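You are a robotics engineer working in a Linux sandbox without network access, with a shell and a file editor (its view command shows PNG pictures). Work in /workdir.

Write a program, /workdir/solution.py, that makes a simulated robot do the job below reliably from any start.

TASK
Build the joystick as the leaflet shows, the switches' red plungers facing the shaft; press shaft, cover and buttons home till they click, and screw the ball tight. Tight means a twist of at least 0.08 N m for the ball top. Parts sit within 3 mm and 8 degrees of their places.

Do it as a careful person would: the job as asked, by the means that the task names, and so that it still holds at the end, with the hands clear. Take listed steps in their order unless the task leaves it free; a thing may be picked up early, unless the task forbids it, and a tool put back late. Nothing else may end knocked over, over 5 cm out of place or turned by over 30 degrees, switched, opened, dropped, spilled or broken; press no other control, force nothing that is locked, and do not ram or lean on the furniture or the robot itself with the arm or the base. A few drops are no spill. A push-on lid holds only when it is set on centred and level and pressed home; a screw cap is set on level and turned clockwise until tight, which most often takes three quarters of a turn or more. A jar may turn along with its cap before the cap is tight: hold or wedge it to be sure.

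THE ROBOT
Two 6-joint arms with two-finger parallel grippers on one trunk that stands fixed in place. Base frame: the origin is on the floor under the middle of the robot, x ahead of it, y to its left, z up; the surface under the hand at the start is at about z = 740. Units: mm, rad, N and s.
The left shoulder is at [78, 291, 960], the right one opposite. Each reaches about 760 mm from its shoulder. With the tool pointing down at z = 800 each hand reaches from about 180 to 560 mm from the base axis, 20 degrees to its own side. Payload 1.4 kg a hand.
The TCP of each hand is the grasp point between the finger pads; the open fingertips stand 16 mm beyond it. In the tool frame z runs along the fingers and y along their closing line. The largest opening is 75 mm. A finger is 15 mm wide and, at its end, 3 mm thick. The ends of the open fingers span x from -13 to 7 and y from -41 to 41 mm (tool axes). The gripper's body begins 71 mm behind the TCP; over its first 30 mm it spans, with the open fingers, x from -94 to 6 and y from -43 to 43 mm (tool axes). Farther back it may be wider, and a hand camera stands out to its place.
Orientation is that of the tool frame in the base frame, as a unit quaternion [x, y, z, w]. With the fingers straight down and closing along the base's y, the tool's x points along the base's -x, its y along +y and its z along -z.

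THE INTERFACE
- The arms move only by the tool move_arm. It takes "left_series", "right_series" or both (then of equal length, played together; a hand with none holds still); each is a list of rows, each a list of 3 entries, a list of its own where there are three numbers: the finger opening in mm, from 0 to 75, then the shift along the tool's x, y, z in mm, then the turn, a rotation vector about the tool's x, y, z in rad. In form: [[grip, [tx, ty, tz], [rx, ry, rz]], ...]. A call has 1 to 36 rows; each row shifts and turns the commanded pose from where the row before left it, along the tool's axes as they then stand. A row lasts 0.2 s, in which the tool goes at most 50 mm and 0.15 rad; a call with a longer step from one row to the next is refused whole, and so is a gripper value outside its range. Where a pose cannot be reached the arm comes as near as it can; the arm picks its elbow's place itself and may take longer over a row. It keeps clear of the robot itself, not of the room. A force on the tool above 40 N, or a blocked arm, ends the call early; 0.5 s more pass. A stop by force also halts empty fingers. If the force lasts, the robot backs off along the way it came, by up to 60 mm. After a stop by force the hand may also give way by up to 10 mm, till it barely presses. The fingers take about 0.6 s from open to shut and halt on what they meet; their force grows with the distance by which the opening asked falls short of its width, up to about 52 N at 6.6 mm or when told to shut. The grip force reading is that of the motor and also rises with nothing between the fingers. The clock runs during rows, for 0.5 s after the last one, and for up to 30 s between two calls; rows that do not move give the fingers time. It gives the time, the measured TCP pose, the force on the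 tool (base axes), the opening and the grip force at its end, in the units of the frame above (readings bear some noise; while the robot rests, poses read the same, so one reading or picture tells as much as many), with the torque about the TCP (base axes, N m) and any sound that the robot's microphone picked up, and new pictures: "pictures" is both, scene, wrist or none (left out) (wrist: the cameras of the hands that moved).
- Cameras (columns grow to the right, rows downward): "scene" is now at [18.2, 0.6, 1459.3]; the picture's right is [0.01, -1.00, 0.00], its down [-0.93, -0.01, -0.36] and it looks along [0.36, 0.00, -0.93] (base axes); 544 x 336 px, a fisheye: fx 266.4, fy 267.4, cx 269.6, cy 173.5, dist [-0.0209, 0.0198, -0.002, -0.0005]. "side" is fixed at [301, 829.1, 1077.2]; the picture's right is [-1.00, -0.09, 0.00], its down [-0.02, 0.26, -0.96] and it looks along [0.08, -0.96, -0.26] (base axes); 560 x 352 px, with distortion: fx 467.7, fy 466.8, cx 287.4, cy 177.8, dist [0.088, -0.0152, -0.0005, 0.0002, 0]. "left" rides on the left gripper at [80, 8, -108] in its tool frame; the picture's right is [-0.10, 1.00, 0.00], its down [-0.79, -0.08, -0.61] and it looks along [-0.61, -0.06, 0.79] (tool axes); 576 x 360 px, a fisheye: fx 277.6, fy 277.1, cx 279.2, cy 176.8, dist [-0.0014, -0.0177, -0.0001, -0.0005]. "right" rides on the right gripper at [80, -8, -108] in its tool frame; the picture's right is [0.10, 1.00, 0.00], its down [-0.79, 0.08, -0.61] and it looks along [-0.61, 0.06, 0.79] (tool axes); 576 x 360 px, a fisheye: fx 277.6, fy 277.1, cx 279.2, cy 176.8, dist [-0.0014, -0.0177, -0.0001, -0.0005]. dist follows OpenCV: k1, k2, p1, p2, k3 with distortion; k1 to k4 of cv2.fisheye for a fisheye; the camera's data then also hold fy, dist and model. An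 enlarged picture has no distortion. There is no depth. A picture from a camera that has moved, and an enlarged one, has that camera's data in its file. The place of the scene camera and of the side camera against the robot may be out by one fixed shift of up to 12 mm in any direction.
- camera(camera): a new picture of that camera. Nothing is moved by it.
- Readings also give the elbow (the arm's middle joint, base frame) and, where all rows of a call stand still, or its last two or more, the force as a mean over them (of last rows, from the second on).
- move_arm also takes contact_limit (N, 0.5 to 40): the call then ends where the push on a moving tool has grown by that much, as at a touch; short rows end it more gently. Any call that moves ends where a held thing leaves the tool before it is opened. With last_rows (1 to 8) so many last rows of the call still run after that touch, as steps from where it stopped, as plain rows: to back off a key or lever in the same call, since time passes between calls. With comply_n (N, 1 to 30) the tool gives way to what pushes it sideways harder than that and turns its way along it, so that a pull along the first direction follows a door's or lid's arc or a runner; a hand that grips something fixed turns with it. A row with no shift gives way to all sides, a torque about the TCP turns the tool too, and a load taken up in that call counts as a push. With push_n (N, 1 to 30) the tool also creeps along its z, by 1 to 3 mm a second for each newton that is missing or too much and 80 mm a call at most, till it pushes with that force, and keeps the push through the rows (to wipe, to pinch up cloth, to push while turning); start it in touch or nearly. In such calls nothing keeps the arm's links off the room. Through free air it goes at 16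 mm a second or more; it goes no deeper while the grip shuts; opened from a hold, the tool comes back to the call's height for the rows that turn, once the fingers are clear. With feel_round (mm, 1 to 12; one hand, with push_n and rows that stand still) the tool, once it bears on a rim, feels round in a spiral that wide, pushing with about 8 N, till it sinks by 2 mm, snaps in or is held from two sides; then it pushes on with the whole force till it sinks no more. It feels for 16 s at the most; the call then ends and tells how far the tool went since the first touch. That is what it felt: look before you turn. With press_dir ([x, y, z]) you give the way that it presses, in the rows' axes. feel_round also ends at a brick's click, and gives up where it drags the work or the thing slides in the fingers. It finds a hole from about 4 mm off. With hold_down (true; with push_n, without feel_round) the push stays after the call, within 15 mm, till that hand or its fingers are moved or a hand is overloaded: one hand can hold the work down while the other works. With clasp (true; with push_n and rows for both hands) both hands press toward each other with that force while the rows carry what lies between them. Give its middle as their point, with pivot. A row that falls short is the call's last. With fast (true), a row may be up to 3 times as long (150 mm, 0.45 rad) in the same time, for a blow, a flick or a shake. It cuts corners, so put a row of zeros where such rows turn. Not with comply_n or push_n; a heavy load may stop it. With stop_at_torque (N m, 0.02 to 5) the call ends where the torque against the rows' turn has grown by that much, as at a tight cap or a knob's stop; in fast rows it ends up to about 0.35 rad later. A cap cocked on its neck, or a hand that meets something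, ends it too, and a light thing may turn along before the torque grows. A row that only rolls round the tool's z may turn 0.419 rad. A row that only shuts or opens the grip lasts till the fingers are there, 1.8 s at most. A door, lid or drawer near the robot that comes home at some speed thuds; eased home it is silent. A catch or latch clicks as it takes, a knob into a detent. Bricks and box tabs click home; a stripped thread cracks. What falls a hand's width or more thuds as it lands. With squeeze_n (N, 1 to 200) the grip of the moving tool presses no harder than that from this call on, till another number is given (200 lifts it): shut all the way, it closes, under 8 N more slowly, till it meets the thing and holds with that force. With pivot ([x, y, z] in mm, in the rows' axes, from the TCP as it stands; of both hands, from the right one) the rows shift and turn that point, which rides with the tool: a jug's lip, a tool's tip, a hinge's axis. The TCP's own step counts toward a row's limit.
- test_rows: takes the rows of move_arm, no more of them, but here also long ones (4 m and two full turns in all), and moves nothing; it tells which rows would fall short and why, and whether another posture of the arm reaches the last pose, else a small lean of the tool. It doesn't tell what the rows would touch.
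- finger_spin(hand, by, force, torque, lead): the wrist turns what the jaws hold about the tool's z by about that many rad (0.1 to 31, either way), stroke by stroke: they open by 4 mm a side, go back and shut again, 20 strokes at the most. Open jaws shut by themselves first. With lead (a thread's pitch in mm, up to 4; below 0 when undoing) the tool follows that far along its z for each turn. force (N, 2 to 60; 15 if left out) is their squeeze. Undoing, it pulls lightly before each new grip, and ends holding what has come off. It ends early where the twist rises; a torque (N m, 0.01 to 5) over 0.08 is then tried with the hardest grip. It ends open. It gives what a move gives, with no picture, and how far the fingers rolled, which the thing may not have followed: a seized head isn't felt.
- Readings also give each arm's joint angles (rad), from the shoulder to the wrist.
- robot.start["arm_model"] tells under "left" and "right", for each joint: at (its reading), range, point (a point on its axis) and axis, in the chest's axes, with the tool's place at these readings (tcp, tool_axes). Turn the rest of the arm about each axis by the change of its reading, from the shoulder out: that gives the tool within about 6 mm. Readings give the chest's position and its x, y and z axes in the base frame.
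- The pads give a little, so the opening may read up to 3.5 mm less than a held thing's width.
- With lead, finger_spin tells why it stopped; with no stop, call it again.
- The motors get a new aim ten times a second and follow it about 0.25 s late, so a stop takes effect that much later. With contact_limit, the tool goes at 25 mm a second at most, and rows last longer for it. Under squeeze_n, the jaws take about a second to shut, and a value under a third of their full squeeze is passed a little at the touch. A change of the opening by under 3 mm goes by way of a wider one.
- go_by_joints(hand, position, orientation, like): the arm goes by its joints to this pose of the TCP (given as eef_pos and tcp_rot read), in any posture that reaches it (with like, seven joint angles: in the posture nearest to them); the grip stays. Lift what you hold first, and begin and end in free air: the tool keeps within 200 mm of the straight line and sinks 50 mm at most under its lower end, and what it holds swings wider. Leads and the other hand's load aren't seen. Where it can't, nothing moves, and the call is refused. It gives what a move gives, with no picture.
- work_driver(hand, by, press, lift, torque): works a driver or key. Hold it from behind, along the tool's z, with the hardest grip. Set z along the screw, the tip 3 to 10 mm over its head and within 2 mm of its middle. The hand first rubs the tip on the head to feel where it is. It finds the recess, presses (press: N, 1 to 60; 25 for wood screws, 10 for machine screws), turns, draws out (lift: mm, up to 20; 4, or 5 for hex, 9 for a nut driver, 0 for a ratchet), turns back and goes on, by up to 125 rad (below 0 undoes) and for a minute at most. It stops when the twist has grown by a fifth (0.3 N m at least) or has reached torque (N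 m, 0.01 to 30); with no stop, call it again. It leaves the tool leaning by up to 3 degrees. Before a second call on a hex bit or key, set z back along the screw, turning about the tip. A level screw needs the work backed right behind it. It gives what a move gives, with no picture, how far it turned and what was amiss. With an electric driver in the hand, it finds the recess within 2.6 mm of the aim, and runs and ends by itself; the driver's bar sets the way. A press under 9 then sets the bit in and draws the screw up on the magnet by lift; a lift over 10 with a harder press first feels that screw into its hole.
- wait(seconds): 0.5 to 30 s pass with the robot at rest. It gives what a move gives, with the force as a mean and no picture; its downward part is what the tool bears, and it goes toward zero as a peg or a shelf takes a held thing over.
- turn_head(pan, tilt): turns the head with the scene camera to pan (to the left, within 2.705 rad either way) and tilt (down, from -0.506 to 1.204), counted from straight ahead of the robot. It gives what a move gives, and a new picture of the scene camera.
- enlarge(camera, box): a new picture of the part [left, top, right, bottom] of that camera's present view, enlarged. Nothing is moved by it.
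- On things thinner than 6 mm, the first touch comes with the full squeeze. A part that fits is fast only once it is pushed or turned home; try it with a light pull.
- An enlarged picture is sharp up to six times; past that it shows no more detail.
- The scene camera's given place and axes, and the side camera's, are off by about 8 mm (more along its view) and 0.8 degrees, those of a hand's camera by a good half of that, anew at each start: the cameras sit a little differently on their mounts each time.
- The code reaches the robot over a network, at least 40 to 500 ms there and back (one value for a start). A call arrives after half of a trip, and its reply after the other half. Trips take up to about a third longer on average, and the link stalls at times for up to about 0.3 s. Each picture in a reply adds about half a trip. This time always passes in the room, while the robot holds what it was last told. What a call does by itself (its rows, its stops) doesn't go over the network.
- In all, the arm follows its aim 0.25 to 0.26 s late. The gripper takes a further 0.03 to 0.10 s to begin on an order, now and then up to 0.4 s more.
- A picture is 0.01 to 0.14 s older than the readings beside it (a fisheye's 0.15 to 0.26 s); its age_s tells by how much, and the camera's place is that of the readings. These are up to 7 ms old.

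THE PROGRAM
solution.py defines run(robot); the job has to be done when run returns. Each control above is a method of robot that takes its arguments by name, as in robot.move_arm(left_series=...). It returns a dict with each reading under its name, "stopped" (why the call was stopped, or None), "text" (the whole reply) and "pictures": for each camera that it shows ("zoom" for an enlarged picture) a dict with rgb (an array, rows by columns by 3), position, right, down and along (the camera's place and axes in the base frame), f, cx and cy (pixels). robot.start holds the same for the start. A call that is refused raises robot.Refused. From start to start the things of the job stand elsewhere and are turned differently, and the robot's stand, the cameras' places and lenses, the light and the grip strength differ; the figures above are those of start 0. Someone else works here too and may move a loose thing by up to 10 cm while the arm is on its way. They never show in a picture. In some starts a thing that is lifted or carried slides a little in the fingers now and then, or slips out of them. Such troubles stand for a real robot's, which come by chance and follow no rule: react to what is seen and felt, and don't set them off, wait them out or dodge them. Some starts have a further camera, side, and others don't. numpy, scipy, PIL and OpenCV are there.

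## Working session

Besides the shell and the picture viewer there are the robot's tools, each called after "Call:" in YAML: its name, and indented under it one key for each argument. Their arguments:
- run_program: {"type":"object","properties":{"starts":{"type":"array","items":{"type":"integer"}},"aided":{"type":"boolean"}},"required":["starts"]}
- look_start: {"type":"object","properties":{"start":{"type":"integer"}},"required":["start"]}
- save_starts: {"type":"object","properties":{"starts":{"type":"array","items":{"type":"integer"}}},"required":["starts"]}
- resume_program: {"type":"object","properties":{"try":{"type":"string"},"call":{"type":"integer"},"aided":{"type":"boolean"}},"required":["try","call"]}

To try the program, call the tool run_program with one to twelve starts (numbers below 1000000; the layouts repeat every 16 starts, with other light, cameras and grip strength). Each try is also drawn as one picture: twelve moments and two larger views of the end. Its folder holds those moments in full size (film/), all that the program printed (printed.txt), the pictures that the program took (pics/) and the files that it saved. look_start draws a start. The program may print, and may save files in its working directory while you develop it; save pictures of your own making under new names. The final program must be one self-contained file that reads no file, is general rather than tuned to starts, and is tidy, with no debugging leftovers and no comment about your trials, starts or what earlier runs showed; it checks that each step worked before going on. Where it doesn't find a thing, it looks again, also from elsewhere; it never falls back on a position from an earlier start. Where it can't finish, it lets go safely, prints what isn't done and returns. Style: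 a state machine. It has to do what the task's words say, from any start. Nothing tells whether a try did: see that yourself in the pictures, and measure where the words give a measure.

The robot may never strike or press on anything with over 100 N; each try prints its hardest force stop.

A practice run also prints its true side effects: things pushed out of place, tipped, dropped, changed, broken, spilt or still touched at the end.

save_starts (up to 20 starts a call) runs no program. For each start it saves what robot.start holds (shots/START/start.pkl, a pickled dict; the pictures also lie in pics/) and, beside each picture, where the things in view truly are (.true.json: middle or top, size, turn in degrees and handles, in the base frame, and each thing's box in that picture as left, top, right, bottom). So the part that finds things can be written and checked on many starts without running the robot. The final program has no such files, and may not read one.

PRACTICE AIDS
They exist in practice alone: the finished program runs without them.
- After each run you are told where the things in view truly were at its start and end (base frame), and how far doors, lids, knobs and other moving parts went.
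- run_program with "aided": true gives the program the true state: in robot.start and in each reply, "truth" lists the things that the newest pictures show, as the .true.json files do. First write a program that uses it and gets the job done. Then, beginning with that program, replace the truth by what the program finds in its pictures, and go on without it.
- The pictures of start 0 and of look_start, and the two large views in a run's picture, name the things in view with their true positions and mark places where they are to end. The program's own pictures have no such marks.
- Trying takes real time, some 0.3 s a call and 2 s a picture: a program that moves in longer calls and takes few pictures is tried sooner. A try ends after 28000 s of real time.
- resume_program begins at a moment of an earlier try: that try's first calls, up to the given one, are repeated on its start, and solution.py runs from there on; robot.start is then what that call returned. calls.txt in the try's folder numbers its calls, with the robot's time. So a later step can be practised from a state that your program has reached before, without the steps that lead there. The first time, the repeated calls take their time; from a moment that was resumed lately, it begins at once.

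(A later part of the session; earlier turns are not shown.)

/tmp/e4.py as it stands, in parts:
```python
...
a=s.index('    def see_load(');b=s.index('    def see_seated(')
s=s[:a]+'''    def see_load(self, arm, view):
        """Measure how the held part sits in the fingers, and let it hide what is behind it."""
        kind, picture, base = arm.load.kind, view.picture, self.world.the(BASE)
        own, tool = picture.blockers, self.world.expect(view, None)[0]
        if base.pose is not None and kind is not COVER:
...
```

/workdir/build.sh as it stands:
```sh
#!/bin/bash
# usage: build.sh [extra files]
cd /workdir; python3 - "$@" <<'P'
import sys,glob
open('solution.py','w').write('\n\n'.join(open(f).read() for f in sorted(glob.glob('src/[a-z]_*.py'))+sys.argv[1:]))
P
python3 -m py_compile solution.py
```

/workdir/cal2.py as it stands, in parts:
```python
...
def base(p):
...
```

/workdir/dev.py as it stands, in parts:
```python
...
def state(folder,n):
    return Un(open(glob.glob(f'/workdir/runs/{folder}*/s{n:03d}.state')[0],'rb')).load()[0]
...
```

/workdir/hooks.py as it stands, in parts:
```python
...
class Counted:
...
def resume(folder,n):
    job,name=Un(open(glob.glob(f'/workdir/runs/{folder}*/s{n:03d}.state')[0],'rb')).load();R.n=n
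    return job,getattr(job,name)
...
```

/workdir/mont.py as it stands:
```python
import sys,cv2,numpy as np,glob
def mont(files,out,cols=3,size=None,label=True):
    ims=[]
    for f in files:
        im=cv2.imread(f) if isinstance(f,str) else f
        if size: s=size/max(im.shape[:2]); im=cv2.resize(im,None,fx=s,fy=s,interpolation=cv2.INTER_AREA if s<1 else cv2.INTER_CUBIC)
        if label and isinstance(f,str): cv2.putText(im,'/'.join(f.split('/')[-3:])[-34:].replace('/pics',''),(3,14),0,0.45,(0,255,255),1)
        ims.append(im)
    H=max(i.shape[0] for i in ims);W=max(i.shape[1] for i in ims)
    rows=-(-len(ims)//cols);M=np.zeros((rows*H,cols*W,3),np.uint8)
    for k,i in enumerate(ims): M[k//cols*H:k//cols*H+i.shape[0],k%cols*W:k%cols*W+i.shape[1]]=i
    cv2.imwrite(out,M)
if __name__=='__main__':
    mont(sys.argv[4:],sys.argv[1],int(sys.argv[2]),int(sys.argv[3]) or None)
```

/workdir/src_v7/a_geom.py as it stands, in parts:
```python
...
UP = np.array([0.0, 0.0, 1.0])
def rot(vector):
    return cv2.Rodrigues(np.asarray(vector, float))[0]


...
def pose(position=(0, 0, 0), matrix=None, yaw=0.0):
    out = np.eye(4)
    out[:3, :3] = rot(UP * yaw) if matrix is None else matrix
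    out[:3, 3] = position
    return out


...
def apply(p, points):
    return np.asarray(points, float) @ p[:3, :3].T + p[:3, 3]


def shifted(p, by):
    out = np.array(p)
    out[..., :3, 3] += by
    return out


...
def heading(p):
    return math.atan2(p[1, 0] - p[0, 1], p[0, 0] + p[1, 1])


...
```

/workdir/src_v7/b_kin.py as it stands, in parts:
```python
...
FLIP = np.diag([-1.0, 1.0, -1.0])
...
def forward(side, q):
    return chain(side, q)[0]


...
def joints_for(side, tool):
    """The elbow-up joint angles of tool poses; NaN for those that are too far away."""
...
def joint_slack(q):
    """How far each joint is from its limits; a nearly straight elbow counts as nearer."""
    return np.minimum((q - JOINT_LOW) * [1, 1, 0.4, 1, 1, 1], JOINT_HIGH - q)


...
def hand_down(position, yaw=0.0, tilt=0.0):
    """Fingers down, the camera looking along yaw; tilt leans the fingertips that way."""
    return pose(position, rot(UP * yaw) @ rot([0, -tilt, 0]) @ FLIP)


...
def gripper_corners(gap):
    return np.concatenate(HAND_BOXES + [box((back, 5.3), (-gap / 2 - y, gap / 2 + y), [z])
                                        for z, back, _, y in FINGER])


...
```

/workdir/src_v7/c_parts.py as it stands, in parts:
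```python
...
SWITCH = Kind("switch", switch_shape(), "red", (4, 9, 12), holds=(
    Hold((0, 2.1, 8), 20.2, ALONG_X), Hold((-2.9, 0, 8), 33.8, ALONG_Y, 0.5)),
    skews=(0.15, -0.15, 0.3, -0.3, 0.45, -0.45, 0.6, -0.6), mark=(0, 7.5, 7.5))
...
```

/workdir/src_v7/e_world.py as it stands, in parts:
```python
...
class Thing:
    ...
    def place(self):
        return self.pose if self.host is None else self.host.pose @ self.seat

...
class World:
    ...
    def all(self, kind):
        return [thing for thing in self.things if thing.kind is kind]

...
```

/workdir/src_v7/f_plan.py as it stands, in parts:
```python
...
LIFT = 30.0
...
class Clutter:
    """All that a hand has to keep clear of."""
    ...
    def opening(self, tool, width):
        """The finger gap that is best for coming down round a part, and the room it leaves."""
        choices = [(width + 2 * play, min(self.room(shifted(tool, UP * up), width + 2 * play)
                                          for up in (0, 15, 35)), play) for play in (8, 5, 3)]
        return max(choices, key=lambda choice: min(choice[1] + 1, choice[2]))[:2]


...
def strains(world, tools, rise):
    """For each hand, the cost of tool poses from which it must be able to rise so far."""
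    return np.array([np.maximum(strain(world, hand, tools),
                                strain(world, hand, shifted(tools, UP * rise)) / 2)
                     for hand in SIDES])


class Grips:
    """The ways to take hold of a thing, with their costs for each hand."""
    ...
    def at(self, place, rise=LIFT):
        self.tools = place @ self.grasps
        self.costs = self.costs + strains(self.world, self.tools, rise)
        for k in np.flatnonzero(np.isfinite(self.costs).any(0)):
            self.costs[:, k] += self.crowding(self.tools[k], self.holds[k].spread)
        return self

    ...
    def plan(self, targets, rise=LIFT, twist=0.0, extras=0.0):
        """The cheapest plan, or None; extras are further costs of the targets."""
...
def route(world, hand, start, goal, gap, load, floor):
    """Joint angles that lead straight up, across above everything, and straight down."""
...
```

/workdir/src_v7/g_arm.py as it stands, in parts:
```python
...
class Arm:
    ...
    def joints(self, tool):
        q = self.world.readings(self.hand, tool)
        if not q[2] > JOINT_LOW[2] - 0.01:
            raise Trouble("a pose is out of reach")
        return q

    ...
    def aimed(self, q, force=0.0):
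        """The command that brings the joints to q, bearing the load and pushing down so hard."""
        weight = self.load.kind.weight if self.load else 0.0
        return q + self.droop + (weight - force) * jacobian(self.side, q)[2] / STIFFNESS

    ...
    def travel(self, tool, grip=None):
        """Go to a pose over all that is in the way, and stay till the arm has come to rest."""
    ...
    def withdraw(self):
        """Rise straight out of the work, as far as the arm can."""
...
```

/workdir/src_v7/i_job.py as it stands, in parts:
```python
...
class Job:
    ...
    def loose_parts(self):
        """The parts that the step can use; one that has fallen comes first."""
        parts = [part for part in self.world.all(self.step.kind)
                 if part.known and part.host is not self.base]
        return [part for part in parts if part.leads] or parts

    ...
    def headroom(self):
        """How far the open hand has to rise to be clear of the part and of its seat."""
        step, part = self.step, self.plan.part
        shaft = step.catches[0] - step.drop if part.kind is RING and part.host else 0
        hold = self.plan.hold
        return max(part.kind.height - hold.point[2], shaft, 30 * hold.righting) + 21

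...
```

```bash
cd /workdir && cat > bl1.py <<'P'
from dev import *
for f,n in (('046_start224',155),('046_start224',223),('046_start208',282),('046_start224',182),('046_start224',273),('046_start208',346)):
    job=state(f,n);w=job.world;plan=job.plan;arm=job.arms[plan.hand];part=plan.part
    tool=part.place@plan.grasp;gap=Clutter(w,part).opening(tool,plan.hold.spread)[0]
    above=shifted(tool,UP*(job.headroom()+3));goal=arm.joints(above)
    path=route(w,arm.hand,arm.q,goal,max(arm.gap,gap+16),(),0)
    print(f,n,plan.hand,'parked',[a.parked for a in job.arms.values()],'trim',w.trims[arm.hand][6:]*1e3,'yaw',round(heading(tool@pose(matrix=FLIP))*57.3),'q',arm.joints(tool))
    aims=[arm.aimed(q) for q in path+[goal]];t=forward(arm.side,arm.aim)
    rows=arm.rows(aims)
    for k,(g,s,r) in enumerate(rows):
        t=t@pose(s,rot(r))
        if k>=len(rows)-10 and n not in(273,346): print('  ',k+1,t[:3,3].round(),'roll axis',apply(t,[-44,0,-110]).round(),'minx',apply(t,gripper_corners(gap+16))[:,0].min().round(),'yaw',round(heading(t@pose(matrix=FLIP))*57.3))
    t=forward(arm.side,arm.joints(tool));print('   grasp',t[:3,3].round(),'roll axis',apply(t,[-44,0,-110]).round(),apply(t,[-44,0,-166]).round(),'minx',apply(t,gripper_corners(gap))[:,0].min().round())
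P
OMP_NUM_THREADS=1 python3 bl1.py
```

```text
046_start224 155 left parked [False, True] trim [ 20.72  -9.64  25.97 -20.19   6.99  32.25  -5.99  -2.22] yaw -76 q [-1.11  0.66  1.89  0.6  -0.01 -0.27]
   7 [321.  -4. 912.] roll axis [ 314.  -48. 1021.] minx 249.0 yaw -101
   8 [285.  -2. 912.] roll axis [ 283.  -46. 1021.] minx 224.0 yaw -94
   9 [249.   4. 910.] roll axis [ 252.  -40. 1020.] minx 194.0 yaw -86
   10 [213.  12. 907.] roll axis [ 222.  -31. 1017.] minx 159.0 yaw -79
   11 [213.  12. 882.] roll axis [222. -31. 992.] minx 159.0 yaw -79
   12 [213.  12. 857.] roll axis [222. -31. 967.] minx 159.0 yaw -79
   13 [213.  12. 832.] roll axis [222. -31. 942.] minx 159.0 yaw -79
   14 [213.  12. 807.] roll axis [222. -31. 917.] minx 159.0 yaw -79
   15 [214.  12. 787.] roll axis [222. -31. 897.] minx 159.0 yaw -79
   16 [214.  12. 787.] roll axis [222. -31. 897.] minx 159.0 yaw -79
   grasp [213.  12. 760.] roll axis [222. -31. 870.] [223. -31. 926.] minx 166.0
046_start224 223 right parked [True, True] trim [ -3.61  -0.12   2.95 -25.48   6.11  11.3    3.07   1.33] yaw 70 q [ 1.13  0.75  1.72  0.69 -0.    0.08]
   10 [ 313. -119.  914.] roll axis [ 344.  -84. 1023.] minx 236.0 yaw 49
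   11 [296. -82. 908.] roll axis [ 324.  -45. 1017.] minx 224.0 yaw 54
   12 [274. -47. 901.] roll axis [ 298.   -8. 1010.] minx 207.0 yaw 59
   13 [246. -15. 894.] roll axis [ 266.   27. 1003.] minx 185.0 yaw 64
   14 [213.  14. 886.] roll axis [230.  58. 995.] minx 159.0 yaw 69
   15 [213.  14. 861.] roll axis [230.  58. 970.] minx 159.0 yaw 69
   16 [213.  14. 836.] roll axis [230.  58. 945.] minx 159.0 yaw 69
   17 [213.  14. 811.] roll axis [230.  58. 920.] minx 159.0 yaw 69
   18 [213.  14. 786.] roll axis [230.  58. 895.] minx 159.0 yaw 69
   19 [213.  14. 786.] roll axis [230.  58. 895.] minx 159.0 yaw 69
   grasp [213.  14. 760.] roll axis [230.  58. 869.] [230.  59. 925.] minx 159.0
046_start208 282 right parked [False, True] trim [  2.87  -3.15  14.56 -34.45   2.98  10.6    2.24  -1.98] yaw 70 q [ 1.13  0.74  1.72  0.7  -0.    0.08]
   11 [296. -83. 924.] roll axis [ 323.  -45. 1033.] minx 224.0 yaw 55
   12 [274. -48. 919.] roll axis [ 297.   -8. 1028.] minx 207.0 yaw 60
   13 [246. -15. 913.] roll axis [ 266.   27. 1022.] minx 186.0 yaw 65
   14 [213.  14. 907.] roll axis [ 230.   58. 1016.] minx 160.0 yaw 70
   15 [213.  14. 882.] roll axis [230.  58. 991.] minx 160.0 yaw 70
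   16 [213.  14. 857.] roll axis [230.  58. 966.] minx 160.0 yaw 70
   17 [213.  14. 832.] roll axis [230.  58. 941.] minx 160.0 yaw 70
   18 [213.  14. 807.] roll axis [230.  58. 916.] minx 160.0 yaw 70
   19 [213.  14. 787.] roll axis [230.  58. 896.] minx 160.0 yaw 70
   20 [213.  14. 787.] roll axis [230.  58. 896.] minx 160.0 yaw 70
   grasp [214.  14. 761.] roll axis [230.  58. 870.] [231.  59. 926.] minx 160.0
046_start224 182 right parked [True, True] trim [ -3.34  -0.36   1.99 -24.57   6.56  12.76   3.71   0.74] yaw 78 q [ 1.14  0.74  1.73  0.69 -0.01  0.21]
   10 [ 314. -119.  913.] roll axis [ 340.  -81. 1022.] minx 243.0 yaw 55
   11 [297. -83. 906.] roll axis [ 319.  -42. 1015.] minx 232.0 yaw 61
   12 [274. -48. 900.] roll axis [ 293.   -5. 1009.] minx 217.0 yaw 67
   13 [247. -15. 892.] roll axis [ 261.   29. 1001.] minx 194.0 yaw 72
   14 [214.  14. 885.] roll axis [224.  60. 994.] minx 161.0 yaw 78
   15 [214.  14. 860.] roll axis [224.  60. 969.] minx 161.0 yaw 78
   16 [214.  14. 835.] roll axis [224.  59. 944.] minx 161.0 yaw 78
   17 [214.  14. 810.] roll axis [224.  59. 919.] minx 161.0 yaw 78
   18 [214.  14. 785.] roll axis [224.  59. 894.] minx 161.0 yaw 78
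   19 [214.  14. 785.] roll axis [224.  59. 894.] minx 161.0 yaw 78
   grasp [214.  14. 760.] roll axis [224.  59. 869.] [224.  61. 925.] minx 168.0
046_start224 273 left parked [True, False] trim [ 17.71 -10.82  27.83 -20.68   5.04  29.12  -4.56  -5.99] yaw -3 q [-0.86  0.87  1.63  0.91 -0.26  0.73]
   grasp [217.   9. 760.] roll axis [298.   2. 846.] [319.   0. 898.] minx 160.0
046_start208 346 left parked [True, True] trim [16.01 -5.49 19.14 -5.58  7.26 42.44  6.14 -8.12] yaw -2 q [-0.85  0.85  1.66  0.89 -0.27  0.72]
   grasp [218.   9. 760.] roll axis [298.   4. 847.] [319.   3. 899.] minx 160.0
```

```bash
cd /workdir && cat > go.py <<'P'
def run(robot):
    global R
    R=Counted(robot);job,st=resume('046_start224',155)
    try: st()
    except Trouble as t:
        arm=job.arm;print(t);print(arm.reply['text'][:900])
        print('tool',arm.tool[:3,3],'read',forward(arm.side,arm.q)[:3,3],arm.q*57.3)
    arm=job.arms['left'];arm.withdraw();arm.travel(hand_down([330,20,900],0,0))
    # the least x that test_rows allows
    for yaw,tilt in ((0,0),(0,-0.2),(0,-0.37),(-0.5,-0.37),(-0.8,0),(-0.8,-0.37),(-1.35,0),(-1.57,0),(-2,0),(-2,0.38),(-2.5,0.38),(0.6,-0.37)):
        out=[]
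        for z in (756,785,815,845,875):
            lo,hi=120,330
            for _ in range(7):
                x=(lo+hi)/2
                qs=[joints_for(1,hand_down([xx,20,z],yaw,tilt)) for xx in (330,x)]
                ok=np.isfinite(qs).all() and joint_slack(np.array(qs)).min()>0 and 'fall short' not in R.test_rows(left_series=arm.rows(qs,3)[:36])['text']
                lo,hi=(lo,x) if ok else (x,hi)
            t=hand_down([hi,20,z],yaw,tilt)
            out.append((round(hi),round(apply(t,gripper_corners(40))[:,0].min()),round(apply(t,[-44,0,-110])[0])))
        print(yaw,tilt,out)
P
./build.sh hooks.py go.py
```

```text
(no output)
```

Call:
resume_program:
  try: "046_start224"
  call: 155
  aided: true

```text
start 224: the program ran to its end; ended at 309 s after 387 calls; force stops 0; side effects: none; picture: runs/047_start224/film.png
truly, at the start (base frame, mm): joystick base middle [356.0, 22.0, 756.0], turned -113.0 degrees; micro switch middle [246.0, -57.0, 745.0], turned 68.0 degrees; micro switch middle [225.0, -131.0, 745.0], turned 61.0 degrees; micro switch middle [499.0, 88.0, 745.0], turned 84.0 degrees; micro switch middle [212.0, 12.0, 745.0], turned -93.0 degrees; actuator ring middle [476.0, -26.0, 746.0], turned -29.0 degrees; dust sleeve middle [334.0, -97.0, 756.0], turned -6.0 degrees; steel shaft middle [411.0, -92.0, 791.0], turned -89.0 degrees; joystick cover middle [430.0, 205.0, 764.0], turned 142.0 degrees; fire button middle [231.0, 74.0, 754.0], turned -118.0 degrees; fire button middle [248.0, 221.0, 754.0], turned -172.0 degrees; ball top middle [296.0, -184.0, 757.0], turned 57.0 degrees; address label middle [463.0, 385.0, 815.0], turned -90.0 degrees; label feeder middle [507.0, 385.0, 777.0], turned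 -90.0 degrees; parts holder middle [412.0, -119.0, 748.0], turned -89.0 degrees; leaflet middle [657.0, 70.0, 873.0], turned -96.0 degrees
truly, at the end (base frame, mm): joystick base middle [356.0, 22.0, 756.0], turned -113.0 degrees; micro switch middle [351.0, 27.0, 769.0], turned 66.0 degrees; micro switch middle [359.0, -4.0, 769.0], turned 158.0 degrees; micro switch middle [391.0, 4.0, 769.0], turned -114.0 degrees; micro switch middle [212.0, 12.0, 745.0], turned -93.0 degrees; actuator ring middle [476.0, -26.0, 746.0], turned -29.0 degrees; dust sleeve middle [334.0, -97.0, 756.0], turned -6.0 degrees; steel shaft middle [411.0, -92.0, 791.0], turned -89.0 degrees; joystick cover middle [430.0, 205.0, 764.0], turned 142.0 degrees; fire button middle [231.0, 74.0, 754.0], turned -118.0 degrees; fire button middle [248.0, 221.0, 754.0], turned -172.0 degrees; ball top middle [296.0, -184.0, 757.0], turned 57.0 degrees; parts holder middle [412.0, -119.0, 748.0], turned -89.0 degrees; leaflet middle [657.0, 70.0, 873.0], turned -96.0 degrees; address label middle [463.0, 385.0, 815.0], turned -90.0 degrees; label feeder middle [507.0, 385.0, 777.0], turned -90.0 degrees
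truly, parts that move: brown mailer right inner wall turns from 90 (shut) to 0 (open) degrees: 0 at the start, 0 to 0 on the way, 0 at the end; brown mailer right wall top turns from 90 (shut) to 0 (open) degrees: 0 at the start, 0 to 0 on the way, 0 at the end; brown mailer right front ear turns from 90 (shut) to 0 (open) degrees: -0 at the start, -0 to -0 on the way, -0 at the end; brown mailer right outer wall turns from 90 (shut) to 0 (open) degrees: -0 at the start, -0 to -0 on the way, -0 at the end
   ! 157 move_arm stopped in row 15 (left hand): the arm was blocked (arm near the robot's body); the commanded pose is now the measured one
stopped in row 15 (left hand): the arm was blocked (arm near the robot's body); the commanded pose is now the measured one
clock: 220.5
left_eef_pos: [213.3, 14.7, 829.3]
left_tcp_rot: [0.64, 0.768, 0.0, -0.007]
left_wrist_force: [-0.4, 0.9, -3.1]
left_torque: [-0.02, -0.02, 0.01]
left_finger_gap: 58.5
left_finger_force: 0.1
left_joint angles: [1.112, 0.506, 0.0, 1.808, 0.84, 1.566, -0.276]
left_elbow: [124.6, 166.2, 1188.3]
right_eef_pos: [225.7, -426.9, 949.4]
right_tcp_rot: [-0.002, 1.0, 0.002, -0.013]
right_wrist_force: [0.8, 0.2, -0.4]
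right_torque: [0.01, -0.01, -0.01]
right_finger_gap: 36.6
right_finger_force: 0.2
right_joint angles: [-0.536, -0.072, 0.0, 2.023, 1.215, 1.581, -0.539]
right_elbow: [64.4, -300.2, 1222.0]
left joints allow a turn about the tool's z of: [0.524, -2.443]
chest position: [-0.1, -0.1, 960.0]
chest axes: [[1.0, 0.0, 0.0], [0.0, 1.0, 0.0], [0.0, 0.0, 1.0]]
head pan, tilt: [-0.002, 1.049]
stops so far: 1
stopped in row 15 (left hand): the arm was blocked (arm near the robot's bo
tool [217.3  21.1 826.9] read [213.3  14.7 829.3] [-63.7  29.  103.6  48.1  -0.3 -15.8]
0 0 [(169, 73, 213), (169, 73, 213), (168, 72, 212), (169, 73, 213), (168, 72, 212)]
0 -0.2 [(161, 85, 226), (168, 92, 233), (171, 95, 236), (171, 95, 236), (168, 92, 233)]
0 -0.37 [(153, 97, 234), (166, 110, 247), (174, 118, 255), (174, 118, 255), (166, 110, 247)]
-0.5 -0.37 [(177, 118, 248), (182, 123, 253), (330, 270, 401), (330, 270, 401), (330, 270, 401)]
-0.8 0 [(205, 123, 236), (205, 123, 236), (202, 119, 233), (192, 110, 223), (187, 105, 218)]
-0.8 -0.37 [(192, 137, 248), (192, 137, 248), (330, 275, 386), (330, 275, 386), (330, 275, 386)]
-1.35 0 [(217, 170, 226), (217, 170, 226), (212, 165, 222), (199, 152, 208), (122, 75, 131)]
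-1.57 0 [(217, 171, 217), (217, 171, 217), (212, 166, 212), (199, 153, 199), (122, 76, 122)]
-2 0 [(251, 169, 233), (251, 169, 233), (235, 152, 217), (209, 126, 190), (141, 59, 123)]
-2 0.38 [(240, 168, 240), (233, 162, 233), (215, 143, 215), (204, 132, 204), (191, 119, 191)]
-2.5 0.38 [(246, 161, 246), (235, 150, 235), (210, 125, 210), (197, 112, 197), (181, 96, 181)]
0.6 -0.37 [(182, 124, 249), (184, 125, 251), (189, 130, 256), (189, 130, 256), (182, 124, 249)]
```

```bash
cd /workdir && cp final_v2.py solution.py; head -32 runs/047_start224/printed.txt | cut -c1-220
```

```text
   ! 157 move_arm stopped in row 15 (left hand): the arm was blocked (arm near the robot's body); the commanded pose is now the measured one
stopped in row 15 (left hand): the arm was blocked (arm near the robot's body); the commanded pose is now the measured one
clock: 220.5
left_eef_pos: [213.3, 14.7, 829.3]
left_tcp_rot: [0.64, 0.768, 0.0, -0.007]
left_wrist_force: [-0.4, 0.9, -3.1]
left_torque: [-0.02, -0.02, 0.01]
left_finger_gap: 58.5
left_finger_force: 0.1
left_joint angles: [1.112, 0.506, 0.0, 1.808, 0.84, 1.566, -0.276]
left_elbow: [124.6, 166.2, 1188.3]
right_eef_pos: [225.7, -426.9, 949.4]
right_tcp_rot: [-0.002, 1.0, 0.002, -0.013]
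right_wrist_force: [0.8, 0.2, -0.4]
right_torque: [0.01, -0.01, -0.01]
right_finger_gap: 36.6
right_finger_force: 0.2
right_joint angles: [-0.536, -0.072, 0.0, 2.023, 1.215, 1.581, -0.539]
right_elbow: [64.4, -300.2, 1222.0]
left joints allow a turn about the tool's z of: [0.524, -2.443]
chest position: [-0.1, -0.1, 960.0]
chest axes: [[1.0, 0.0, 0.0], [0.0, 1.0, 0.0], [0.0, 0.0, 1.0]]
head pan, tilt: [-0.002, 1.049]
stops so far: 1
stopped in row 15 (left hand): the arm was blocked (arm near the robot's bo
tool [217.3  21.1 826.9] read [213.3  14.7 829.3] [-63.7  29.  103.6  48.1  -0.3 -15.8]
0 0 [(169, 73, 213), (169, 73, 213), (168, 72, 212), (169, 73, 213), (168, 72, 212)]
0 -0.2 [(161, 85, 226), (168, 92, 233), (171, 95, 236), (171, 95, 236), (168, 92, 233)]
0 -0.37 [(153, 97, 234), (166, 110, 247), (174, 118, 255), (174, 118, 255), (166, 110, 247)]
-0.5 -0.37 [(177, 118, 248), (182, 123, 253), (330, 270, 401), (330, 270, 401), (330, 270, 401)]
-0.8 0 [(205, 123, 236), (205, 123, 236), (202, 119, 233), (192, 110, 223), (187, 105, 218)]
-0.8 -0.37 [(192, 137, 248), (192, 137, 248), (330, 275, 386), (330, 275, 386), (330, 275, 386)]
```

```bash
cd /workdir && cat > bl2.py <<'P'
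from dev import *
Arm.confinement=lambda s,t:0.0
for f,n in (('046_start224',147),('046_start224',171),('046_start224',257),('046_start208',271),('046_start208',331)):
    job=state(f,n);w=job.world;part=job.loose_parts()[0]
    g=Grips(w,part,SWITCH.skews);base=g.costs.copy();st=strains(w,part.place@g.grasps,LIFT);g.at(part.place)
    print(f,n,part.place[:3,3],round(heading(part.place)*57.3),w.trims['left'][6:]*1e3)
    order=np.argsort(g.costs.min(0))[:7]
    for k in order:
        t=g.tools[k];h=g.holds[k]
        print('   w',h.width,'skew',h.skew,'yaw',round(heading(t@pose(matrix=FLIP))*57.3),'tilt',round(math.asin(-t[2,0]),2),'base',base[k].round(2),'strain',st[:,k],'total',g.costs[:,k],'room',round(g.clutter.opening(t,h.spread)[1],1),'axis',apply(t,[-44,0,-110])[0].round())
P
OMP_NUM_THREADS=1 python3 bl2.py
```

```text
046_start224 147 [219.23  18.91 739.97] 87 [ 20.72  -9.64  25.97 -20.19   6.99  32.25  -5.99  -2.22]
   w 20.2 skew -0.15 yaw 78 tilt 0.0 base 0.6 strain [ inf 1.56] total [ inf 2.16] room 14.7 axis 226.0
   w 20.2 skew -0.3 yaw 69 tilt 0.0 base 1.2 strain [ inf 1.36] total [ inf 2.56] room 12.9 axis 233.0
   w 20.2 skew 0.3 yaw -76 tilt -0.0 base 1.2 strain [1.48  inf] total [2.68  inf] room 14.7 axis 227.0
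   w 20.2 skew 0.45 yaw -68 tilt -0.0 base 1.8 strain [1.28  inf] total [3.15  inf] room 8.6 axis 234.0
   w 20.2 skew -0.3 yaw 69 tilt -0.2 base 2.0 strain [inf 1.2] total [ inf 3.25] room 8.7 axis 241.0
   w 20.2 skew -0.15 yaw 78 tilt -0.2 base 1.4 strain [inf 1.5] total [ inf 3.29] room 6.4 axis 231.0
   w 20.2 skew 0.3 yaw -76 tilt -0.2 base 2.0 strain [1.4 inf] total [3.4 inf] room 13.7 axis 233.0
046_start224 171 [218.92  18.73 739.94] 87 [ 20.6  -10.29  27.53 -20.38   6.68  32.47  -6.1   -2.83]
   w 20.2 skew -0.15 yaw 78 tilt 0.0 base 0.6 strain [ inf 1.57] total [ inf 2.17] room 14.7 axis 226.0
   w 20.2 skew -0.3 yaw 69 tilt 0.0 base 1.2 strain [ inf 1.37] total [ inf 2.57] room 13.1 axis 232.0
   w 20.2 skew 0.3 yaw -76 tilt -0.0 base 1.2 strain [1.49  inf] total [2.69  inf] room 14.4 axis 227.0
   w 20.2 skew 0.45 yaw -68 tilt -0.0 base 1.8 strain [1.29  inf] total [3.12  inf] room 8.8 axis 234.0
   w 20.2 skew -0.3 yaw 70 tilt -0.2 base 2.0 strain [ inf 1.22] total [ inf 3.24] room 8.8 axis 240.0
   w 20.2 skew -0.15 yaw 78 tilt -0.2 base 1.4 strain [ inf 1.51] total [ inf 3.31] room 6.4 axis 231.0
   w 20.2 skew 0.3 yaw -76 tilt -0.2 base 2.0 strain [1.4 inf] total [3.4 inf] room 13.6 axis 233.0
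046_start224 257 [216.81  16.96 740.18] 87 [ 17.71 -10.82  27.83 -20.68   5.04  29.12  -4.56  -5.99]
   w 20.2 skew -0.3 yaw 70 tilt 0.0 base 1.2 strain [ inf 1.44] total [ inf 2.64] room 11.6 axis 230.0
   w 20.2 skew 0.3 yaw -76 tilt -0.0 base 1.2 strain [1.54  inf] total [2.74  inf] room 12.1 axis 225.0
   w 20.2 skew 0.45 yaw -67 tilt -0.0 base 1.8 strain [1.35  inf] total [3.15  inf] room 9.0 axis 232.0
   w 20.2 skew -0.15 yaw 78 tilt -0.2 base 1.4 strain [ inf 1.59] total [ inf 3.28] room 7.1 axis 228.0
   w 20.2 skew -0.3 yaw 70 tilt -0.2 base 2.0 strain [ inf 1.29] total [ inf 3.29] room 10.1 axis 238.0
   w 20.2 skew 0.3 yaw -76 tilt -0.2 base 2.0 strain [1.46  inf] total [3.46  inf] room 13.0 axis 231.0
   w 33.8 skew 0.0 yaw -3 tilt -0.37 base 2.1 strain [0.51 0.53] total [3.53 3.56] room 2.8 axis 301.0
046_start208 271 [216.53  17.63 739.96] 87 [15.83 -7.29 19.8  -7.62  8.1  41.29  9.24 -6.86]
   w 20.2 skew -0.3 yaw 70 tilt 0.0 base 1.2 strain [ inf 1.45] total [ inf 2.65] room 12.4 axis 229.0
   w 20.2 skew 0.3 yaw -75 tilt -0.0 base 1.2 strain [1.54  inf] total [2.74  inf] room 12.0 axis 225.0
   w 20.2 skew 0.45 yaw -67 tilt -0.0 base 1.8 strain [1.34  inf] total [3.17  inf] room 8.8 axis 232.0
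   w 33.8 skew 0.0 yaw -3 tilt -0.37 base 2.1 strain [0.5  0.53] total [3.22 3.25] room 4.9 axis 300.0
   w 20.2 skew -0.3 yaw 70 tilt -0.2 base 2.0 strain [ inf 1.31] total [ inf 3.31] room 9.2 axis 237.0
   w 33.8 skew -0.15 yaw -11 tilt -0.37 base 2.7 strain [0.51 0.52] total [3.36 3.37] room 8.0 axis 299.0
   w 20.2 skew -0.15 yaw 79 tilt -0.2 base 1.4 strain [ inf 1.61] total [ inf 3.39] room 6.4 axis 227.0
046_start208 331 [216.22  17.53 740.36] 88 [16.01 -5.49 19.14 -5.58  7.26 42.44  6.14 -8.12]
   w 20.2 skew -0.3 yaw 70 tilt -0.0 base 1.2 strain [ inf 1.47] total [ inf 2.67] room 12.5 axis 229.0
   w 20.2 skew 0.3 yaw -75 tilt 0.0 base 1.2 strain [1.54  inf] total [2.74  inf] room 11.9 axis 225.0
   w 33.8 skew 0.0 yaw -2 tilt -0.37 base 2.1 strain [0.5  0.53] total [3.2  3.24] room 5.0 axis 300.0
   w 20.2 skew 0.45 yaw -67 tilt 0.0 base 1.8 strain [1.34  inf] total [3.25  inf] room 8.3 axis 232.0
   w 33.8 skew -0.15 yaw -11 tilt -0.37 base 2.7 strain [0.51 0.52] total [3.29 3.31] room 8.4 axis 299.0
   w 20.2 skew -0.3 yaw 70 tilt -0.2 base 2.0 strain [ inf 1.33] total [ inf 3.33] room 9.4 axis 237.0
   w 20.2 skew -0.15 yaw 79 tilt -0.2 base 1.4 strain [ inf 1.62] total [inf 3.4] room 6.5 axis 227.0
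```

```bash
cd /workdir && for d in runs/03[3478]_start* runs/04[06]_start*; do grep -A1 " tight " $d/printed.txt | tr '\n' ' ' | sed "s/^/$(basename $d) /;s/see base [0-9. ]*//" | cut -c1-150; echo; done | grep tight
```

```text
033_start82 1494 tight 38.26 [ 8. 10.  6. 13. 18. 16. 42. 48.] 1498 [-3.1 -1.4 -0.3 -0.  -0.2 -9.4] 
033_start83 646 tight 37.76 [ 5.  8.  7.  8. 14. 16. 32. 53.] 650 [-0.8 -1.2  0.3 -0.2 -0.  -2.2] 
033_start84 1075 tight 39.61 [ 7. 10.  8. 11. 14. 22. 50. 63.] 1079 [ 1.5 -5.7  0.5 -0.2 -0.3 -8.2] 
034_start86 543 tight 37.88 [ 9. 12.  6.  9. 21. 24. 59. 43.] 547 [ -0.3   4.7  -1.   -0.    0.2 -11.9] 
034_start87 582 tight 37.85 [11. 12.  7. 12. 15. 19. 49. 52.] 586 [ 1.  -0.3  0.7 -0.5 -0.1 -6.2] 
034_start88 606 tight 37.88 [11.  7.  6.  8. 10. 19. 52. 72.] 610 [ 1.4 -0.   1.  -0.2 -0.1 -4.8] 
034_start89 609 tight 38.04 [ 7.  7. 10.  7. 11. 21. 53. 52.] 613 [ 0.5  2.8 -0.6 -0.3  0.1 -7. ] 
034_start90 545 tight 37.88 [10. 10.  6.  6. 15. 21. 53. 63.] 549 [-0.1  1.7  0.3 -0.  -0.  -7. ] 
034_start91 633 tight 37.69 [15. 13. 14. 10. 18. 19. 41. 43.] 637 [ 2.9  2.8  0.3 -0.1 -0.  -2.9] 
034_start93 572 tight 37.88 [12.  9. 10. 11. 19. 20. 33. 41.] 576 [ -2.2   3.2  -0.1  -0.1   0.  -10. ] 
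034_start96 665 tight 37.94 [ 6.  9.  4.  9. 13. 18. 37. 52.] 669 [-0.6 -1.6 -0.4 -0.  -0.1 -2.8] 
037_start100 676 tight 38.84 [11.  6.  6. 14. 16. 18. 45. 46.] 680 [ -0.7  -5.    0.2   0.   -0.2 -12. ] 
037_start101 619 tight 37.88 [ 9.  4.  8. 12. 16. 18. 63. 57.] 623 [ 0.3  1.  -0.3 -0.2 -0.  -7.5] 
037_start108 773 tight 38.13 [11.  7. 10. 13. 21. 22. 58. 64.] 777 [ 1.3  1.9  0.1 -0.2 -0.1 -8.9] 
037_start112 646 tight 38.13 [ 5.  3. 10. 14. 14. 20. 59. 46.] 650 [ -1.1   3.7  -0.2   0.   -0.  -10.8] 
037_start97 751 tight 37.88 [ 6. 11. 11.  8. 12. 20. 36. 44.] 756 [-3.2  2.1 -0.2 -0.   0.1 -4.6] 
037_start98 608 tight 37.88 [10. 12.  8. 12. 18. 20. 39. 53.] 612 [ -4.9  -3.5  -0.4   0.1  -0.1 -13.1] 
037_start99 672 tight 39.69 [ 9.  9.  8. 11. 17. 20. 61. 62.] 676 [ -0.3   4.4   0.1   0.   -0.  -12.1] 
038_start102 578 tight 37.88 [11.  7. 10. 10. 17. 23. 52. 57.] 582 [ -0.5   3.3   0.4  -0.1   0.1 -11.7] 
038_start104 668 tight 39.04 [10. 14. 10. 13. 19. 18. 43. 32.] 672 [  2.5   2.5   1.1  -0.5  -0.1 -11.2] 
038_start105 653 tight 38.04 [ 8.  7.  8.  3. 16. 22. 52. 74.] 657 [-0.4 -3.6 -0.1 -0.3 -0.  -5.3] 
038_start106 556 tight 39.04 [ 6.  4.  6.  9. 13. 20. 46. 61.] 560 [ 0.  -0.9  0.2 -0.1  0.1 -2.7] 
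038_start107 714 tight 38.03 [ 7. 13. 10.  9. 16. 25. 47. 58.] 718 [ 2.4  4.2  0.9 -0.1 -0.1 -8. ] 
038_start109 591 tight 39.04 [13. 10.  8. 11. 18. 21. 36. 26.] 595 [ -6.    5.2  -0.4  -0.3   0.  -11.3] 
038_start110 774 tight 37.69 [ 8.  7.  8.  8. 10. 18. 43. 51.] 778 [-2.7  1.3  0.2 -0.1 -0.  -5.7] 
038_start111 591 tight 37.88 [ 4.  8.  7.  7. 15. 21. 45. 41.] 595 [-1.2  2.2 -0.3 -0.2  0.  -6.7] 
038_start140 683 tight 38.13 [ 9.  6. 13. 13. 18. 26. 53. 62.] 687 [ 1.2 -0.9  0.4 -0.3 -0.1 -6.7] 
038_start156 712 tight 39.51 [13. 11. 11. 16. 19. 28. 51. 45.] 716 [  2.8   2.6   0.7  -0.   -0.1 -11.6] 
038_start172 718 tight 39.51 [ 9. 12. 13. 16. 17. 22. 61. 61.] 722 [  0.5   0.9   0.6  -0.1  -0.1 -12.8] 
040_start113 755 tight 37.69 [ 3.  6.  6.  7. 14. 19. 59. 59.] 760 [-0.4 -1.3 -0.2  0.   0.1 -3.5] 
040_start114 608 tight 37.88 [10. 10.  6. 10. 14. 20. 42. 54.] 612 [ -5.7  -2.1  -0.2   0.1  -0.2 -14.7] 
040_start115 684 tight 38.73 [ 9.  6. 13.  6. 20. 20. 48. 59.] 688 [ 0.3  1.6  0.3 -0.2  0.1 -9.8] 
040_start116 644 tight 37.88 [ 9.  6.  4.  4.  9. 18. 37. 63.] 648 [ 1.3 -2.3  0.2 -0.1 -0.1 -2.8] 
040_start118 645 tight 37.69 [ 6.  8. 11.  7.  6. 20. 41. 51.] 649 [-1.9  2.5  0.3 -0.1 -0.  -4.2] 
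040_start119 660 tight 37.86 [ 8.  9.  7.  8. 14. 22. 54. 43.] 664 [-1.4  2.   0.7 -0.2  0.  -6.5] 
040_start120 644 tight 37.88 [ 8.  7.  5.  9. 11. 21. 47. 59.] 648 [ 1.   0.3  0.7 -0.2 -0.1 -3.5] 
040_start121 707 tight 38.04 [ 5. 10.  9. 11. 13. 19. 62. 36.] 711 [-0.3  2.  -0.3 -0.4  0.1 -8. ] 
040_start122 595 tight 37.88 [ 9.  8.  7.  6. 13. 19. 45. 54.] 599 [-0.4  1.1  0.  -0.   0.  -2.8] 
040_start123 750 tight 37.83 [ 7. 14. 14. 13. 16. 23. 39. 48.] 754 [ 1.8  0.6  1.2 -0.1 -0.  -2.8] 
040_start128 743 tight 37.94 [ 4. 10.  7.  8. 13. 19. 47. 54.] 747 [ 1.7  0.4 -0.8 -0.  -0.2 -5.8] 
046_start208 882 tight 37.97 [ 8. 10.  7.  5. 13. 17. 41. 51.] 886 [ 2.8 -1.4  0.2  0.1  0.  -3.3] 
046_start209 769 tight 39.23 [ 8.  7. 14. 17. 26. 23. 56. 59.] 773 [ -3.1   4.   -0.3  -0.1   0.2 -10.6] 
046_start219 726 tight 37.79 [12. 15. 13. 11. 22. 22. 41. 32.] 730 [ 3.8  3.9 -0.1 -0.1  0.1 -3.4] 
046_start220 758 tight 38.03 [ 6. 13.  5. 11. 20. 20. 74. 71.] 762 [  2.6   3.4   0.4  -0.2  -0.1 -10.2] 
046_start221 623 tight 38.65 [ 9.  8. 15. 23. 19. 18. 42. 55.] 627 [-11.1   8.5  -0.4  -0.4   0.3 -24.5] 
046_start222 701 tight 37.69 [ 6.  8.  3. 10. 15. 17. 50. 41.] 705 [-3.9  1.2  0.2 -0.  -0.  -8.9] 
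046_start223 639 tight 37.69 [ 6.  8.  8.  9. 14. 23. 51. 49.] 643 [-2.5 -0.5 -0.4 -0.1  0.  -7.9] 
046_start224 783 tight 37.94 [ 7.  6.  7. 10. 14. 23. 57. 51.] 787 [-0.1  0.9 -0.5 -0.   0.1 -7.2] 
046_start225 759 tight 37.69 [ 5. 10.  4. 12. 15. 23. 53. 42.] 764 [ -2.3  -1.   -0.3  -0.1   0.1 -10.1] 
046_start236 766 tight 38.13 [12. 11. 12. 13. 18. 27. 54. 57.] 770 [ 2.6  0.4  0.4 -0.2 -0.1 -7.5] 
```

```bash
cd /workdir && ls && cmp solution.py final_v2.py && echo same && wc -l solution.py src/*.py
```

```text
__pycache__
an1.py
an10.py
an11.py
an12.py
an2.py
an3.py
an4.py
an5.py
an6.py
an7.py
an8.py
an9.py
b1.py
b2.py
bl1.py
bl2.py
build.sh
bundle.py
cal1.py
cal2.pkl
cal2.py
cal3.pkl
cal3.py
cal4.py
cal5.py
cal6.pkl
cal6.py
cal7.py
cal8.py
cal9.pkl
cal9.py
dev.py
dev0.py
dr0.py
dump.py
ed.py
exp_a.py
exp_arm.py
final.sh
final_v1.py
final_v2.py
go.py
go0.py
go1.py
head.txt
hooks.py
hu1.py
hu2.py
kin.py
kin0.py
ld1.py
ld2.py
ld3.py
ld4.py
lib0.py
lib1.py
mont.py
p1.py
p2.py
p3.py
pics
pl1.py
pl2.py
pl3.py
pl4.py
pl5.py
pl6.py
rep.sh
runs
shots
solution.py
src
src_v1
src_v2
src_v3
src_v4
src_v5
src_v6
src_v7
start0
sv1.py
sv2.py
sv3.py
sv4.py
sv5.py
sv6.py
t1.py
t2.py
t3.py
tail.txt
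same
  2629 solution.py
   248 src/a_geom.py
   130 src/b_kin.py
   238 src/c_parts.py
   280 src/d_vision.py
   337 src/e_world.py
   370 src/f_plan.py
   249 src/g_arm.py
   149 src/h_eyes.py
   628 src/i_job.py
  5258 total
```

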